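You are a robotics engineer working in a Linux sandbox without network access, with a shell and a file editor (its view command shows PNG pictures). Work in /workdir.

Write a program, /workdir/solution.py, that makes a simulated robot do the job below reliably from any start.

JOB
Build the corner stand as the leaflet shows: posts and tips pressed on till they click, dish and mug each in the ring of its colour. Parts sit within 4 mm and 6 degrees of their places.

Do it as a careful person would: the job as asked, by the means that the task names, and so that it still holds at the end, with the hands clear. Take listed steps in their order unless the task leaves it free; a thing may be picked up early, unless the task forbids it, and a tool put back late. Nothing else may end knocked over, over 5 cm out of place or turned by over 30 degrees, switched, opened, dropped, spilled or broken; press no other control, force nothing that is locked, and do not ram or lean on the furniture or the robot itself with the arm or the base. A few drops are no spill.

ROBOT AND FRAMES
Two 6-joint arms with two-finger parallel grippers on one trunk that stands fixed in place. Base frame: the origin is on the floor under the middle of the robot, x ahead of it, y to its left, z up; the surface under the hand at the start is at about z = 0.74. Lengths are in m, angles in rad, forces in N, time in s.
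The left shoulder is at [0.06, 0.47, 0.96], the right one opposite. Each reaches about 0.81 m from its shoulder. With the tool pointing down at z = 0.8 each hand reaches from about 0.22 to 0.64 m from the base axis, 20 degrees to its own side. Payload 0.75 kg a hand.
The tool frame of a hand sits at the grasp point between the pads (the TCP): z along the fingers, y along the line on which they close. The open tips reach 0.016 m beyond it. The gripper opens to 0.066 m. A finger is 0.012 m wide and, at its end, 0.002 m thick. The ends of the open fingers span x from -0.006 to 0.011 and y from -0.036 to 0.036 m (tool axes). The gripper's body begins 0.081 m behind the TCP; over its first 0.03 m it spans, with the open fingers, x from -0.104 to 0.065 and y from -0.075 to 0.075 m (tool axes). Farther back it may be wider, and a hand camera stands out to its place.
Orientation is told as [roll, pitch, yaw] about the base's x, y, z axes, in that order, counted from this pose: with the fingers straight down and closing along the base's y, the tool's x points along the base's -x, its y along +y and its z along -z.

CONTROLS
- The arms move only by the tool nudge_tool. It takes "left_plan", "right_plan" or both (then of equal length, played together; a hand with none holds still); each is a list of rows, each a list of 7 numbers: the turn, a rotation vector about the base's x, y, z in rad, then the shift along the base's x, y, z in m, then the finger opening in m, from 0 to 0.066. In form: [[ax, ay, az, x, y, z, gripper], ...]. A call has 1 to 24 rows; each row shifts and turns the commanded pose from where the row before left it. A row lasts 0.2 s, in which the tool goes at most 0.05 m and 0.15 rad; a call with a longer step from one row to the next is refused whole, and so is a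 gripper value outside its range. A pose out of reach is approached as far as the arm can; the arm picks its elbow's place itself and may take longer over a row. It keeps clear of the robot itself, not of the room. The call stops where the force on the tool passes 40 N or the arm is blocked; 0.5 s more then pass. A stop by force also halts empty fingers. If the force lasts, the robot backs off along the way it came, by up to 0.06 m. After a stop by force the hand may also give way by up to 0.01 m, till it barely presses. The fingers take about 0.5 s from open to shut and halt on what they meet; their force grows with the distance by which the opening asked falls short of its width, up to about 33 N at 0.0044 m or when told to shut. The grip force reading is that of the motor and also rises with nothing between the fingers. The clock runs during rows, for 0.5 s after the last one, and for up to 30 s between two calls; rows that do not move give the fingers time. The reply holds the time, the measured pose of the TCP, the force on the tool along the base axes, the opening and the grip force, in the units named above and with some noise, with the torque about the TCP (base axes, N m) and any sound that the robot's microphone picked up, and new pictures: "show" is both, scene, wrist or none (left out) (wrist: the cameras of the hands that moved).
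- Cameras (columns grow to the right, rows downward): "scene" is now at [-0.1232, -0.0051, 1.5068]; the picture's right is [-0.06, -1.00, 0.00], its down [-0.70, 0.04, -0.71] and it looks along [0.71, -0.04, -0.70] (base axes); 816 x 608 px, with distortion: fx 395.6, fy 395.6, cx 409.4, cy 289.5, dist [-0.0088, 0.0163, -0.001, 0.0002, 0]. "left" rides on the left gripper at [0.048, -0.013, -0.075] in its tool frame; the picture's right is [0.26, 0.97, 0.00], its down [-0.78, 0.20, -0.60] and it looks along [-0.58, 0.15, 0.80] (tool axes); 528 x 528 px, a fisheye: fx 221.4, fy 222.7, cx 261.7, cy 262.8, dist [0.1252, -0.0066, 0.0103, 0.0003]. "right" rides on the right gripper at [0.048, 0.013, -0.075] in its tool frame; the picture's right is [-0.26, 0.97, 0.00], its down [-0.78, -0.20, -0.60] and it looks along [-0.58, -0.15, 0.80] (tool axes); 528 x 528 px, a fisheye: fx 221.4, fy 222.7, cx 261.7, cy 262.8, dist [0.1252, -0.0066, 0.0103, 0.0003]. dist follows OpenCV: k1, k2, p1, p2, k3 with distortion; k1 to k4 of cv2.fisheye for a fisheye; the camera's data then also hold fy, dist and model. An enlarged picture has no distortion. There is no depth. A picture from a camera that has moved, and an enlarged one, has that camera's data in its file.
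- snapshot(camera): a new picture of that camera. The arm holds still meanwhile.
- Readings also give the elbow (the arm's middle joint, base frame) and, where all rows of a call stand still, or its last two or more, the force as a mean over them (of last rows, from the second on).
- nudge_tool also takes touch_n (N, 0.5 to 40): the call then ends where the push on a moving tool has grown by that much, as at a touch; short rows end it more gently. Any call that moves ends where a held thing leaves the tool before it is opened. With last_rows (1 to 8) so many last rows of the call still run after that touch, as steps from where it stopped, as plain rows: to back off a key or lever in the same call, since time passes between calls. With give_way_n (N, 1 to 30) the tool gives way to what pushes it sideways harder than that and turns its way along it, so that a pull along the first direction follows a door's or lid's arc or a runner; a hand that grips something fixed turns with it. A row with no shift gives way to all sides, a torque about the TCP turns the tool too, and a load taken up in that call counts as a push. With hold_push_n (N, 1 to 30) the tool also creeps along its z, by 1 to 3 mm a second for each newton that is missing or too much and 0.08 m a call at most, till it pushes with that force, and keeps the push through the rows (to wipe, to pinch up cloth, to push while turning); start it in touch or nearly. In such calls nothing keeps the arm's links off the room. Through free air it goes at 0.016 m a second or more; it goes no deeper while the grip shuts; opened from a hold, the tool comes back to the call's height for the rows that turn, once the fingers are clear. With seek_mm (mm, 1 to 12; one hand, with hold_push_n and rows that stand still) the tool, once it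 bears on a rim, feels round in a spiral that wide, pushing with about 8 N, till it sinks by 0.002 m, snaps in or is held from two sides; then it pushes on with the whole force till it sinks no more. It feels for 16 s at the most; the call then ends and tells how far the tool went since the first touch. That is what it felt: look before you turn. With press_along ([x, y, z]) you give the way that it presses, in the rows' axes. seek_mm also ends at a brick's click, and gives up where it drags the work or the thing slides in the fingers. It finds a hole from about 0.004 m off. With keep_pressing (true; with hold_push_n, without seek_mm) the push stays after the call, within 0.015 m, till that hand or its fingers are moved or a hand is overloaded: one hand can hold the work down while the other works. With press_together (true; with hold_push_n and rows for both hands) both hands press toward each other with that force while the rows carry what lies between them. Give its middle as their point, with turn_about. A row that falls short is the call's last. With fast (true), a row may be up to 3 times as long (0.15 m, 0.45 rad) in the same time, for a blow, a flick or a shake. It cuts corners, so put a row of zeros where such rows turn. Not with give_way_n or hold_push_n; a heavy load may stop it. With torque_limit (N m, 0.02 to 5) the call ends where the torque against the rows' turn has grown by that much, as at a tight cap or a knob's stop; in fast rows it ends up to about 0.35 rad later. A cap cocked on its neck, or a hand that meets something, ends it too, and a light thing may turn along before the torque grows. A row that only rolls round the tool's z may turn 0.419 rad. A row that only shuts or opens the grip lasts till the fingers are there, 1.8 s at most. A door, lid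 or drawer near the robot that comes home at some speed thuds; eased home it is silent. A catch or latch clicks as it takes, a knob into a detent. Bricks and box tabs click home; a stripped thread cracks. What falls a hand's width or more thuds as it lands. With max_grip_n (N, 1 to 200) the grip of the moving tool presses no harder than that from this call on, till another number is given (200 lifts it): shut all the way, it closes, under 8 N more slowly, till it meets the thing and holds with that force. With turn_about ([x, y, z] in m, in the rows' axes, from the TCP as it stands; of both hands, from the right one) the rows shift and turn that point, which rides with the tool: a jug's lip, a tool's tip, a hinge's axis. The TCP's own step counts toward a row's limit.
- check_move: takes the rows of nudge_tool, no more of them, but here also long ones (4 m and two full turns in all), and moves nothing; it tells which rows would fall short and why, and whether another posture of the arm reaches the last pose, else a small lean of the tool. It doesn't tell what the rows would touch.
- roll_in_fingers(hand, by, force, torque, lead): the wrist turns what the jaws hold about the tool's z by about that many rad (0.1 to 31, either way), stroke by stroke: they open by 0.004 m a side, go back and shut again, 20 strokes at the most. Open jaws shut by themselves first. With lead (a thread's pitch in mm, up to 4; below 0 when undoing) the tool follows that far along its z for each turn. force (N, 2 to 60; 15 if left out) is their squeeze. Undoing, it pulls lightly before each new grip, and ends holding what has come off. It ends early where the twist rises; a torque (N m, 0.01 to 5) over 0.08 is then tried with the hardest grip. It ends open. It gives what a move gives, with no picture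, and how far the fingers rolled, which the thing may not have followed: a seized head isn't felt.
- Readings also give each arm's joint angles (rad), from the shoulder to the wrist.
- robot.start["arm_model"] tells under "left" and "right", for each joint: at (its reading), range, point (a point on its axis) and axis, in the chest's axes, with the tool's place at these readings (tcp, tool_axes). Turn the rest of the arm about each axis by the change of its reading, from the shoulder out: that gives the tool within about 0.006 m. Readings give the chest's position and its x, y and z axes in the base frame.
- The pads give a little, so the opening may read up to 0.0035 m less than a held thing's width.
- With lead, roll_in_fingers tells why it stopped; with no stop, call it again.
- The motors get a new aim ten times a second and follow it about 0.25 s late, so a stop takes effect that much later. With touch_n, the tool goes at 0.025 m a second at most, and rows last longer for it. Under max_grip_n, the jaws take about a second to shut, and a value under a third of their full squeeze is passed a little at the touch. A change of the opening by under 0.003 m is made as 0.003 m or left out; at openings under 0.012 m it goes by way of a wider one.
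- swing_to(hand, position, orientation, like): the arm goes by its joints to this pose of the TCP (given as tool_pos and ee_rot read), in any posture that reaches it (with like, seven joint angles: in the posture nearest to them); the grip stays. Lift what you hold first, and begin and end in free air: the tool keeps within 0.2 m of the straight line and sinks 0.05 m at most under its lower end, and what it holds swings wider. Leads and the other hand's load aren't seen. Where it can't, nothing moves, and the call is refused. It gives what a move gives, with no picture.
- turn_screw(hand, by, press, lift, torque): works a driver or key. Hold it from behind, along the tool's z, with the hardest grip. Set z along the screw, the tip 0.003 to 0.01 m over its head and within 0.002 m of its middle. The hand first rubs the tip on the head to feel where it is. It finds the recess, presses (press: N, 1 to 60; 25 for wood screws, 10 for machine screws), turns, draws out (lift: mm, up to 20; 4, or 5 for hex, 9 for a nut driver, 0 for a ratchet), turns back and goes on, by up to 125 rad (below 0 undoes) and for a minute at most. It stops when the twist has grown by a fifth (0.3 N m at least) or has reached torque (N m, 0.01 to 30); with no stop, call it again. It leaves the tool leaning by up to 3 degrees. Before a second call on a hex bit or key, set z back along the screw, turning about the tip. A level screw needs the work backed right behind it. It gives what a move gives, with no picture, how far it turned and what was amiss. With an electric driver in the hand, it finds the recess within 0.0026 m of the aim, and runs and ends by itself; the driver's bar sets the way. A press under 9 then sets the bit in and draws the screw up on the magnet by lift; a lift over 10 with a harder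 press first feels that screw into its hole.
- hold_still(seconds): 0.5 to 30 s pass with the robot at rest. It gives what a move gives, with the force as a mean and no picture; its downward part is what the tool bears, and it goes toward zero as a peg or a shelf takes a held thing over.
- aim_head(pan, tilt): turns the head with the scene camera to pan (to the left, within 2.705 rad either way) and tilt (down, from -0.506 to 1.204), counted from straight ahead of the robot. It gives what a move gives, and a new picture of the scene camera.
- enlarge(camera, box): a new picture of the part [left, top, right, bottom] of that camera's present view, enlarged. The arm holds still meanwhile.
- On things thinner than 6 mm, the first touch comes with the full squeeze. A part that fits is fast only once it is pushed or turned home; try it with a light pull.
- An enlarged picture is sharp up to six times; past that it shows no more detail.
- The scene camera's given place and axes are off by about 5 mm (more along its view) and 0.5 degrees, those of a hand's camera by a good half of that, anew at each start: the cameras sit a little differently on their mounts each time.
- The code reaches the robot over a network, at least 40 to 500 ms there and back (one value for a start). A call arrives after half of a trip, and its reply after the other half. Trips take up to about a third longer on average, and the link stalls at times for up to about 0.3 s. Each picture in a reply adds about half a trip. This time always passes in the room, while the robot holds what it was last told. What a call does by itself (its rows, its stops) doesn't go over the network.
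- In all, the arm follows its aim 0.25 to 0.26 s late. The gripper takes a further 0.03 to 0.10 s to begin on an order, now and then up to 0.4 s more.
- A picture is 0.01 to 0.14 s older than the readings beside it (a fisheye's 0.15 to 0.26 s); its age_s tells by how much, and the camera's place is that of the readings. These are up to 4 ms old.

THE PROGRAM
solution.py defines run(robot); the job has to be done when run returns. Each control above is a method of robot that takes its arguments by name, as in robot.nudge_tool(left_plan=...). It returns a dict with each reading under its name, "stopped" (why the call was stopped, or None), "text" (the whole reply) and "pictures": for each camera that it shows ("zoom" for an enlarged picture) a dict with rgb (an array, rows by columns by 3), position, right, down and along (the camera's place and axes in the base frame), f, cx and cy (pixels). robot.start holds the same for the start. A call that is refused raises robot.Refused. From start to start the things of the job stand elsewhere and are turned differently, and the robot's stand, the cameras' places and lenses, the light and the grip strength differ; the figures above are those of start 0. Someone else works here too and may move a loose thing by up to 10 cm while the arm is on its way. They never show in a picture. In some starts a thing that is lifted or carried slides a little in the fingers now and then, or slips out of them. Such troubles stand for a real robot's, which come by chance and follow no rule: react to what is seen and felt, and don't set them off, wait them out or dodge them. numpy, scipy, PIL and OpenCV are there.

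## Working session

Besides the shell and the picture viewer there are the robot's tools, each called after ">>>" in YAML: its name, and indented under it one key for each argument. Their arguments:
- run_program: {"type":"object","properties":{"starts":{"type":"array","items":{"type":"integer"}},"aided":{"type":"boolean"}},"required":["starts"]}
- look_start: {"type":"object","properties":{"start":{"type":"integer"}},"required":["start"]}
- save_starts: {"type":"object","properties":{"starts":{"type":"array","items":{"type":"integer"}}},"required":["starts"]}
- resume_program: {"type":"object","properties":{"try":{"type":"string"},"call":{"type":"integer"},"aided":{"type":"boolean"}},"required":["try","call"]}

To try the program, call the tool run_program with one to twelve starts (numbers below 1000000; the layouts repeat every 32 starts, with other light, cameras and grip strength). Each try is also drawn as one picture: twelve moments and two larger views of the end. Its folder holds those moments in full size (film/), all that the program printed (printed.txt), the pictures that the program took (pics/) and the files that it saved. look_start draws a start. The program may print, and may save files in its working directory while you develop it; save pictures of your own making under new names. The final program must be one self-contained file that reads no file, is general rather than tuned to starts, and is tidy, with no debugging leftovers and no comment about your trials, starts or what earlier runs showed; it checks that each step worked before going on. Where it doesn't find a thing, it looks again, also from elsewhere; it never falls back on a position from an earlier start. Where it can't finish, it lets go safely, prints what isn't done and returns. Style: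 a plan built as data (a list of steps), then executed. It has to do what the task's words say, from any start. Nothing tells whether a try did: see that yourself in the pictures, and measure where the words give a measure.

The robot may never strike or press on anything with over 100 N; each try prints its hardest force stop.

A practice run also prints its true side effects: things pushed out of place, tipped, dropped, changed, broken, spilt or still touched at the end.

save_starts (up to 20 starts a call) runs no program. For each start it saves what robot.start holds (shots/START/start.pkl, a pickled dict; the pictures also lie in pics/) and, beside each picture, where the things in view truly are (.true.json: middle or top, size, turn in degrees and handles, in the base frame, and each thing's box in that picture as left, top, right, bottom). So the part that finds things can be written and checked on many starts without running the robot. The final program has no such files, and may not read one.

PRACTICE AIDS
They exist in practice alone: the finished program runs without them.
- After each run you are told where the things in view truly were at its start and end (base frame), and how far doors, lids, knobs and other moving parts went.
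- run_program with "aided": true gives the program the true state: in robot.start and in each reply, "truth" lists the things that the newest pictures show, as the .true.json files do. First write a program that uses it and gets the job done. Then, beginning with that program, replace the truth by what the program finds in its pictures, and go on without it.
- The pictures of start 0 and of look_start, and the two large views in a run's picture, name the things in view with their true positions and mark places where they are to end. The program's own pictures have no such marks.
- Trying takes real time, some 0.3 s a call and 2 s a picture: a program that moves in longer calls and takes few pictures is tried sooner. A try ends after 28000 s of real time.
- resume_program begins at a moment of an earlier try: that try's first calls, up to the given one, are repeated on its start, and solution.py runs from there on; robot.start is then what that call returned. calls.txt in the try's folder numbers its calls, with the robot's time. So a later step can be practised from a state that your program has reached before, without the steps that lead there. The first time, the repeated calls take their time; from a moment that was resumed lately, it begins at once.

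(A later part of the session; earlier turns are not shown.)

```bash
cd /workdir; wc -l src/*.py; ls; ls dev
```

```text
    96 src/a_geom.py
   190 src/b_solids.py
   119 src/c_shapes.py
   328 src/d_vision.py
   248 src/e_arm.py
   362 src/f_scene.py
   263 src/g_routes.py
   484 src/h_job.py
  2090 total
dev
old
pics
runs
shots
solution.py
src
start0
__pycache__
both.sh
brief.sh
build.py
cal1.py
cal2.py
calls.py
calls2043.json
cfg.json
core.py
devlib.py
endtruth.py
exp.py
final.py
final_039.py
found10.pk
found13.pk
found15.pk
found18.pk
found2.pk
found21.pk
found25.pk
found3.pk
found30.pk
found31.pk
found4.pk
found7.pk
hover.py
kin.pkl
m1.py
mont.py
patch.py
pm.py
prof.py
refit.py
runner.py
shapes_dev.py
show.py
stiff.pk
stub.py
sub.py
t1.py
t10.py
t11.py
t12.py
t13.py
t14.py
t15.py
t16.py
t17.py
t18.py
t19.py
t2.py
t20.py
t21.py
t22.py
t23.py
t24.py
t25.py
t26.py
t27.py
t28.py
t29.py
t3.py
t30.py
t31.py
t32.py
t33.py
t34.py
t35.py
t36.py
t37.py
t38.py
t4.py
t40.py
t41.py
t42.py
t43.py
t44.py
t45.py
t46.py
t47.py
t48.py
t49.py
t5.py
t50.py
t51.py
t52.py
t53.py
t6.py
t7.py
t8.py
t9.py
tipstats.py
tiptruth.py
tops.py
v8.py
v9.py
```

```bash
cd /workdir; cat src/h_job.py
```

```text
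# ----------------------------------------------------------------------------
# Handling the parts
# ----------------------------------------------------------------------------

GRIPPED_FORCES = np.arange(3, 19, 2.5)
FUMBLES = 0.0015 * np.array([(0, 0, 0), (0, 0, 0), (1, 0, 0), (-0.5, 0.87, 0), (-0.5, -0.87, 0)])


class Seat(NamedTuple):
    support: Thing
    offset: np.ndarray  # the part's pose in the support's frame
    depth: float
    tight: float

    @property
    def pose(self):
        return self.support.pose @ self.offset

    def misfit(self, part):
        """How far a part's feet are beside and above their places, at most, and how far it leans."""
        offsets = apply(part.pose, feet_of(part)) - apply(self.pose, feet_of(part))
        return norm(offsets[:, :2], axis=1).max(), offsets[:, Z].max(), np.arccos(min(part.pose[2, 2], 1))

    def has_entered(self, part):
        beside, above, _ = self.misfit(part)
        LOG("down", part, self.pose)
        return beside < 0.004 and above < min((self.depth + self.tight) / 2 + 0.0015, self.depth - 0.0017)

    def holds(self, part):
        beside, above, lean = self.misfit(part)
        LOG("down", part, self.pose)
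        return beside < 0.004 and above < self.depth / 2 and lean < 0.06


def feet_of(part):
    """The points by which a part meets its seat."""
    return np.zeros((1, 3)) if part.kind in ROUND else level(PEGS, 0.0)


def held_foot(arm):
    """The middle of the held part's feet, in the tool's frame."""
    return apply(inv(arm.pose) @ arm.held.pose, feet_of(arm.held).mean(0))


def resting(frame, height):
    """The nearest upright pose at a height."""
    return pose((*frame[:2, 3], height), swing(frame[:3, Z], UP) @ frame[:3, :3])


class Hands:
    """What the two arms do with a part; each move is aimed and checked with the cameras."""

    def __init__(self, scene):
        self.scene, self.arms = scene, scene.arms

    def other(self, arm):
        return self.arms[arm is self.arms[0]]

    def terrain(self, arm):
        other = self.other(arm)
        return Terrain([thing for thing in self.scene.things if thing is not arm.held]
                       + [other.hand, other.limbs] * (arm is self.scene.witness))

    def travel(self, arm, goal):
        arm.follow(self.terrain(arm).path(arm, goal, arm.gap if arm.held else arm.opening))

    def park(self, arm):
        """Takes an arm out of the way of the other one and of the head's camera."""
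        place = np.array([0.3, 0.55 * arm.side, 1.04])
        if norm(arm.pose[:3, 3] - place) > 0.05:
            self.travel(arm, pose(place) @ leaning(arm.heading(place), 0.3))

    def take_turn(self, arm):
        self.park(self.other(arm))

    def viewpoint(self, arm):
        """The pose from which an arm best sees the foot of what the other arm holds, across that one's view."""
        other, foot = self.other(arm), self.other(arm).held.place
        choices = itertools.product(np.linspace(-0.6, 0.6, 5), (0.65, 0.8, 0.95), (0.2, 0.26))
        turns, leans, distances = np.array(list(choices)).T
        goals = pose(foot) @ leaning(arm.heading(foot) + turns, leans) @ pose(np.outer(-distances, UP))
        joints = arm.joints_for(goals)
        usable = within_limits(joints, 0.15) & (self.terrain(arm).room(arm, joints, OPEN, 0.03) > 0.05)
        if not usable.any():
            raise Trouble(f"the {arm.name} arm has no place to look from")
        merits, round_foot = [], foot + np.vstack([0.007 * CUBE, 0.012 * CUBE]) + 0.005 * UP
        for eye in apply(goals[usable], arm.camera.pose[:3, 3])[:, 0]:
            _, materials, _ = cast(self.scene.bodies, eye, unit(round_foot - eye))
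            across = norm(np.cross(unit(foot - eye), unit(foot - apply(other.pose, other.camera.pose[:3, 3]))))
            merits.append(across * np.mean(~np.isin(materials, (MATERIAL["robot"], MATERIAL["room"]))))
        return goals[usable][np.argmax(merits - 0.1 * joints[usable, 3] ** 2 - 0.5 * distances[usable])]

    def call_witness(self, arm, support):
        """Points an arm's camera at the other one's work, if it can: one camera alone tells depth poorly."""
        self.scene.witness = arm
        try:
            arm.opening = OPEN
            self.travel(arm, self.viewpoint(arm))
            self.scene.look(arm, support=support, reach=0.55)
        except Trouble:
            LOG("NO WITNESS", sys.exc_info()[1])
            self.dismiss_witness()

    def dismiss_witness(self):
        try:
            if self.scene.witness:
                self.park(self.scene.witness)
        finally:
            self.scene.witness = None

    def view_from(self, arm, spot):
        """Holds an arm's camera over a spot on the table, and looks."""
        self.take_turn(arm)
        point = np.r_[spot, TABLE_TOP]
        goals = raised(pose(point) @ leaning(arm.heading(point), 0.15), np.arange(0.19, 0.36, 0.04))
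        room = self.terrain(arm).room(arm, arm.joints_for(goals, JOINT_LOW[2]), arm.opening, 0.03)
        self.travel(arm, goals[np.argmax(room > 0.03)] if room.max() > 0.03 else goals[-1])
        return self.scene.look(arm)

    def pick(self, route):
        arm, part = route.arm, route.part
        grasp = inv(part.pose) @ route.tool

        def over(height):
            return raised(part.pose @ grasp, height)

        close = part.middle[Z] + 0.014
        self.take_turn(arm)
        arm.opening = opening_for(route.width)
        self.travel(arm, over(close + 0.05))
        for height in (close, close / 2):
            self.scene.look(arm, part)
            arm.move(over(height), stride=0.015)
        arm.settle(over(close / 2), np.zeros(3), across=0.0015, tries=2)
        arm.move(over(0), stride=0.01)
        arm.settle(over(0), np.zeros(3), across=0.001, tries=3)
        LOG("grasp", arm, part, grasp)
        arm.grip(0.0)
        if not -0.004 < arm.gap - route.width < 0.003 or arm.gap < 0.001:
            raise Trouble(f"the fingers did not close on the {part.kind}")
        part.pose = pose(-(inv(arm.pose) @ over(0))[Y, 3] * arm.pose[:3, Y]) @ part.pose
        part.holder, arm.held = arm.hand, part
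        if part.kind == "post" and not part.lies and 0.003 < part.place[Z] - TABLE_TOP < 0.01:
            self.scene.things.append(Thing("tray pin", pose(part.place)))
        arm.move(raised(arm.pose, 0.025), stride=0.007)

    def let_go(self, arm, support=None):
        """Takes off the pressure, opens the fingers and lifts them clear."""
        part, arm.held = arm.held, None
        part.holder = support
        arm.press(arm.pose, np.zeros(3), [0])
        arm.grip(opening_for(arm.gap))
        arm.move(raised(arm.pose, max(part.corners[:, Z].max() - arm.pose[2, 3], 0) + 0.035), stride=0.01)

    def put_down(self, arm, frame, fall):
        part = arm.held
        self.travel(arm, arm.bringing(frame, fall + 0.04))
        self.scene.look(arm, part)
        arm.move(arm.bringing(frame, fall + 0.012))
        self.scene.look(arm, part)
        arm.settle(arm.bringing(frame, fall + 0.008), apply(inv(arm.pose), part.centre), across=0.003, angle=0.015)
        arm.move(arm.bringing(frame, fall - 0.002), stride=0.005, free=False)
        part.pose = pose((part.place - frame[:3, 3]) * (1, 1, 0)) @ frame
        self.let_go(arm)

    def enter(self, arm, seat):
        """Lowers the held part over its peg or into its ring, as far as it goes freely."""
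        part, arm.clicked = arm.held, False
        self.scene.look(arm, part, seat.support)
        for fumble in pose(FUMBLES):
            for height in (0.014, 0.007):
                arm.move(arm.bringing(seat.pose, seat.depth + height), stride=0.01)
                self.scene.look(arm, part, seat.support)
            goal, foot = fumble @ arm.bringing(seat.pose, seat.tight), held_foot(arm)
            arm.settle(raised(goal, seat.depth - seat.tight + 0.004), foot,
                       angle=0.025 if part.kind in ROUND else 0.009, tries=5)
            LOG("hover", arm, part, seat.pose)
            arm.move(pose(apply(goal, foot) - apply(arm.pose, foot)) @ arm.pose, stride=0.005, free=False)
            arm.press(arm.pose, foot, [1.5])
            if part.kind == "tip":
                self.start_tip(arm, seat)
            elif not arm.clicked:
                self.scene.look(arm, part, seat.support)
            if arm.clicked or seat.has_entered(part):
                return
        raise Trouble(f"the {part.kind} does not go down onto its seat")

    def press_in_grip(self, arm, seat, forces):
        """Sets the held part straight on its peg, and presses on it unless it has clicked."""
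        goal, foot = arm.bringing(seat.pose, 0), held_foot(arm)
        if not arm.clicked:
            arm.press(pose(apply(arm.pose, foot) - apply(goal, foot)) @ goal, foot, forces)

    def start_tip(self, arm, seat):
        """Presses a held tip just so far that it stays on: a harder push would cock it in the fingers."""
        for forces in GRIPPED_FORCES[:3], *zip(GRIPPED_FORCES[3:], GRIPPED_FORCES[3:]):
            self.press_in_grip(arm, seat, forces)
            with contextlib.suppress(Trouble):  # if too little of the tip shows, it is taken to be where the hand is
                self.scene.look(arm, self.scene.witness and arm.held, seat.support)
            beside, above, _ = seat.misfit(arm.held)
            if arm.clicked or above < seat.tight + 0.0003 or beside > 0.004:
                return

    def set_in(self, arm, seat):
        """Puts the held part on a seat that takes no push; it then belongs to the seat's support."""
        part = arm.held
        self.enter(arm, seat)
        self.let_go(arm)
        part.pose = resting(part.pose, seat.pose[2, 3])
        self.scene.look(arm, part, seat.support)
        if not seat.holds(part):
            raise Trouble(f"the {part.kind} does not sit in its place")
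        part.pose, part.holder, part.home = resting(part.pose, seat.pose[2, 3]), seat.support, True

    def press_on(self, arm, seat):
        """Puts the held part on its peg, and presses it down as far as can be done in the grip."""
        part, entered = arm.held, False
        try:
            self.enter(arm, seat)
            entered = True
            if part.kind == "post":
                self.press_in_grip(arm, seat, GRIPPED_FORCES)
        finally:
            if entered or arm.clicked or seat.has_entered(part):  # it is never lifted: it would take a shelf up with it
                part.pose = raised(seat.pose, 0 if arm.clicked else seat.tight)
                try:
                    self.let_go(arm, seat.support)
                finally:
                    part.fast, part.home = arm.clicked, arm.clicked and part.kind == "post"  # a tip may click cocked

    def fit_on(self, arm, seat):
        self.travel(arm, arm.bringing(seat.pose, seat.depth + 0.035))
        if seat.tight:
            self.call_witness(self.other(arm), seat.support)
            self.press_on(arm, seat)
            self.dismiss_witness()
        else:
            self.set_in(arm, seat)

    def press_home(self, part, seat):
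        """Presses on a part with the flat side of a finger till it has clicked and stands straight."""
        route = Planner(self.scene, part, seat.pose, leniency=0.5).push()
        if np.isinf(route.cost):
            raise Trouble(f"no arm can press on the {part.kind}")
        arm, push = route.arm, inv(seat.pose) @ route.tool
        pad = apply(inv(push), 2 * part.middle)
        LOG("push", route)
        self.take_turn(arm)
        arm.opening, arm.clicked = 0.0, part.fast
        self.travel(arm, raised(route.tool, 0.03))
        self.scene.look(arm, part, seat.support)
        for again in (False, True, True):
            touch = raised(seat.pose @ push, max(seat.misfit(part)[1], 0))
            arm.move(raised(touch, 0.009), stride=0.01)
            arm.settle(raised(touch, 0.007), pad, across=0.0015, tries=2)
            try:
                arm.move(touch, stride=0.005, free=False)
                arm.press(touch, pad, [6])
                arm.press(seat.pose @ push, pad, np.arange(8, 37, 4.0), least=32)
                arm.press(arm.pose, pad, [0])
                arm.move(raised(arm.pose, 0.025), stride=0.01)
            finally:
                part.fast = arm.clicked
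            part.pose = seat.pose if part.fast else part.pose
            self.scene.look(arm, part, seat.support)
            if part.fast and (again or seat.holds(part)):
                break
        if not part.fast:
            raise Trouble(f"the {part.kind} did not click")
        part.pose, part.home = seat.pose, True

    def get_clear(self):
        """Frees and parks both arms; a part that has slipped out of the fingers is forgotten."""
        self.dismiss_witness()
        for arm in self.arms:
            arm.rest()
            if arm.held and arm.gap < 0.001:
                self.scene.things.remove(arm.held)
                arm.held = None
            if not arm.held and arm.opening < 0.01:
                arm.grip(min(arm.gap + 0.015, OPEN))
            self.park(arm)


# ----------------------------------------------------------------------------
# The job
# ----------------------------------------------------------------------------

class Step(NamedTuple):
    part: str       # what is put on
    support: str    # the part that carries it
    place: tuple    # in the support's frame
    depth: float    # how far it goes down over a peg or into a ring
    tight: float    # how much of that takes a firm push, which ends in a click

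    def __str__(self):
        return f"{self.part} on the {self.support}"


def leaflet_plan():
    """The leaflet's steps in order."""
    return [*[Step("post", "base", (*peg, SLAB_TOP), depth=0.012, tight=0.001) for peg in PEGS],
            Step("soap shelf", "base", (0, 0, SLAB_TOP + POST_RISE), depth=0.009, tight=0),
            Step("dish", "soap shelf", (*RING, SHELF_FLOOR), depth=0.006, tight=0),
            *[Step("post", "soap shelf", (*peg, STUD_FOOT), depth=0.012, tight=0.001) for peg in PEGS],
            Step("mug shelf", "soap shelf", (0, 0, STUD_FOOT + POST_RISE), depth=0.009, tight=0),
            *[Step("tip", "mug shelf", (*peg, STUD_FOOT), depth=0.009, tight=0.005) for peg in PEGS],
            Step("mug", "mug shelf", (*RING, SHELF_FLOOR), depth=0.006, tight=0)]


NEAR_VIEWPOINTS, FAR_VIEWPOINTS = np.array([(0.4, 0.27), (0.38, 0.06)]), np.array([(0.58, 0.08), (0.62, 0.32)])
MOVES_PER_STEP = 14
KEEP_OUT = [turned("room", [(0.09, 0), (0.09, 0.01), (0, 0.01)])]


class Builder:
    """Carries out a plan: again and again it takes up the first step that is not done."""

    def __init__(self, robot, plan):
        self.scene = Scene(robot, [Arm(robot, name) for name in ("left", "right")])
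        self.hands, self.arms, self.plan = Hands(self.scene), self.scene.arms, plan
        self.troubles = (Trouble, robot.Refused, np.linalg.LinAlgError)
        self.prepared, self.ghosts, self.set_aside, self.misses = False, (), [], 0

    def look_around(self, viewpoints):
        """Looks from the hands' cameras, which also shows how the arms truly stand."""
        for arm, spot in itertools.product(self.arms, viewpoints):
            self.scene.search(self.hands.view_from(arm, spot * (1, arm.side)))

    def prepare(self):
        for arm in self.arms:
            self.hands.park(arm)
        self.scene.aim_head()
        for arm in self.arms:
            self.scene.calibrate_camera(arm)
        self.scene.survey()
        self.scene.survey(zoom=2 if any(map(self.scene.missing, STOCK)) else 1)
        self.look_around(NEAR_VIEWPOINTS)
        self.scene.floors.append(FLAT)
        self.prepared = True

    def take_stock(self, zoom=1):
        self.hands.get_clear()
        self.scene.survey(zoom)

    def part_at(self, step):
        """The part that has been put on a step's seat, if any."""
        return next((part for part in self.scene.of_kind(step.part) if part.holder and part.holder.kind == step.support
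                     and norm(apply(part.holder.pose, step.place) - part.place) < 0.01), None)

    def to_do(self):
        return [step for step in self.plan if not ((part := self.part_at(step)) and part.home)]

    def next_step_for(self, kind):
        return next((step for step in self.to_do() if step.part == kind), None)

    def support_of(self, step):
        """The part that carries a step's seat, or a ghost of it in its place if it is not there yet."""
        if earlier := self.next_step_for(step.support):
            return Thing(step.support, self.support_of(earlier).pose @ pose(earlier.place))
        if self.scene.missing(step.support):
            raise Trouble(f"the {step.support} is not to be seen")
        return self.scene.of_kind(step.support)[0]

    def planner(self, part, ghosts=(), leniency=0.0):
        step = self.next_step_for(part.kind)
        return Planner(self.scene, part, self.support_of(step).pose @ pose(step.place), ghosts, leniency)

    def early_route(self):
        """A route away for a part that the growing stand would hem in."""
        for part in self.scene.loose(*ROUND):
            support = self.support_of(self.next_step_for(part.kind))
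            if (support not in self.scene.things and self.set_aside.count(part) < 2
                    and norm((part.centre - support.centre)[:2]) < 2 * support.size):
                planner = self.planner(part, [support], leniency=0.5)
                if planner.hemmed_in() and np.isfinite((route := planner.relayed()).cost):
                    return route
        return None

    def own_route(self, step):
        """The best route of a part to a step's seat; parts that stand round the dish go first."""
        seat = apply(self.support_of(step).pose, step.place)
        parts = self.scene.loose(step.part)
        parts = [part for part in parts if norm(part.place - seat) < 0.02] or parts
        for leniency in (0.0, 0.8):
            planners = [self.planner(part, leniency=leniency) for part in parts]
            routes = [planner.straight() for planner in planners]
            if cheapest(routes).cost > RELAY_COST + 3:
                routes += [planner.relayed() for planner in planners]
            best = min(routes, key=lambda route: route.cost + sum(25 * norm(route.part.place - dish.place)
                                                                  for dish in self.scene.loose("dish")))
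            if np.isfinite(best.cost):
                return best
        return None

    def clearing_route(self, step):
        """A route away for the nearest part that may be in the way of a step's own."""
        pairs = [(norm(other.centre - part.centre), part, other) for part in self.scene.loose(step.part)
                 for other in self.scene.loose(*ROUND) if other is not part]
        for distance, part, other in sorted(pairs, key=lambda pair: pair[0]):
            if distance < 0.06 + part.size + other.size:
                route = self.planner(other, [Thing("keep out", pose(part.centre), KEEP_OUT)], leniency=0.5).relayed()
                if np.isfinite(route.cost):
                    return route
        return None

    def fetch(self, step):
        """Picks up the part that is to move next."""
        for look_again in (lambda: self.take_stock(zoom=2), lambda: self.look_around(NEAR_VIEWPOINTS),
                           lambda: self.look_around(FAR_VIEWPOINTS)):
            if not self.scene.loose(step.part) or self.scene.missing("base"):
                look_again()
        if not self.scene.loose(step.part):
            raise Trouble(f"no loose {step.part} is to be seen")
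        route = self.early_route() or self.own_route(step) or self.clearing_route(step)
        if not route:
            for part in self.scene.loose(step.part):
                self.scene.doubt(part)
            raise Trouble(f"no arm can take a {step.part} to its seat")
        LOG("route", step, route)
        self.hands.pick(route)
        self.ghosts, self.misses = route.ghosts, 0
        self.set_aside += [route.part] * bool(route.ghosts)

    def deliver(self, arm, step):
        """Takes the held part to its seat, or to a stop: on its way there, out of the way, or to be gripped anew."""
        to_seat = step is not None and arm.held.kind == step.part and not self.ghosts and self.misses < 3
        self.misses += 1
        frame, fall = self.planner(arm.held, self.ghosts).place(arm, to_seat)
        LOG("deliver", arm, frame, fall is None)
        if fall is None:
            support = self.support_of(step)
            self.hands.fit_on(arm, Seat(support, inv(support.pose) @ frame, step.depth, step.tight))
        else:
            self.hands.put_down(arm, frame, fall)

    def holding_arm(self):
        return next((arm for arm in self.arms if arm.held), None)

    def carry_out(self, step):
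        """Makes one move toward a step; after the last step it looks at the whole once more."""
        if not self.prepared:
            self.prepare()
        if not self.part_at(step):
            if not self.holding_arm():
                self.fetch(step)
            self.deliver(self.holding_arm(), step)
        if (part := self.part_at(step)) and not part.home:
            self.hands.press_home(part, Seat(part.holder, pose(step.place), step.depth, step.tight))
        if not self.to_do():
            self.take_stock()

    def attempt(self, action, *arguments):
        """Does an action, and tells whether it went without trouble."""
        try:
            action(*arguments)
        except self.troubles as trouble:
            print(f"Trouble: {trouble}")
            return False
        return True

    def build(self):
        moves = collections.Counter()
        while (to_do := self.to_do()) and moves[to_do[0]] < MOVES_PER_STEP:
            LOG("state", self)
            moves[to_do[0]] += 1
            if self.attempt(self.carry_out, to_do[0]):
                for arm in self.arms:
                    arm.bad_postures.clear()
            else:
                for arm in self.arms:
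                    arm.bad_postures.append(arm.joints)
                self.attempt(self.take_stock)
        for _ in range(3):
            if self.holding_arm():
                self.attempt(self.deliver, self.holding_arm(), None)
            self.attempt(self.hands.get_clear)
        print("Not done: " + ", ".join(map(str, to_do)) if to_do else "The stand is built.")


def run(robot):
    Builder(robot, leaflet_plan()).build()
```

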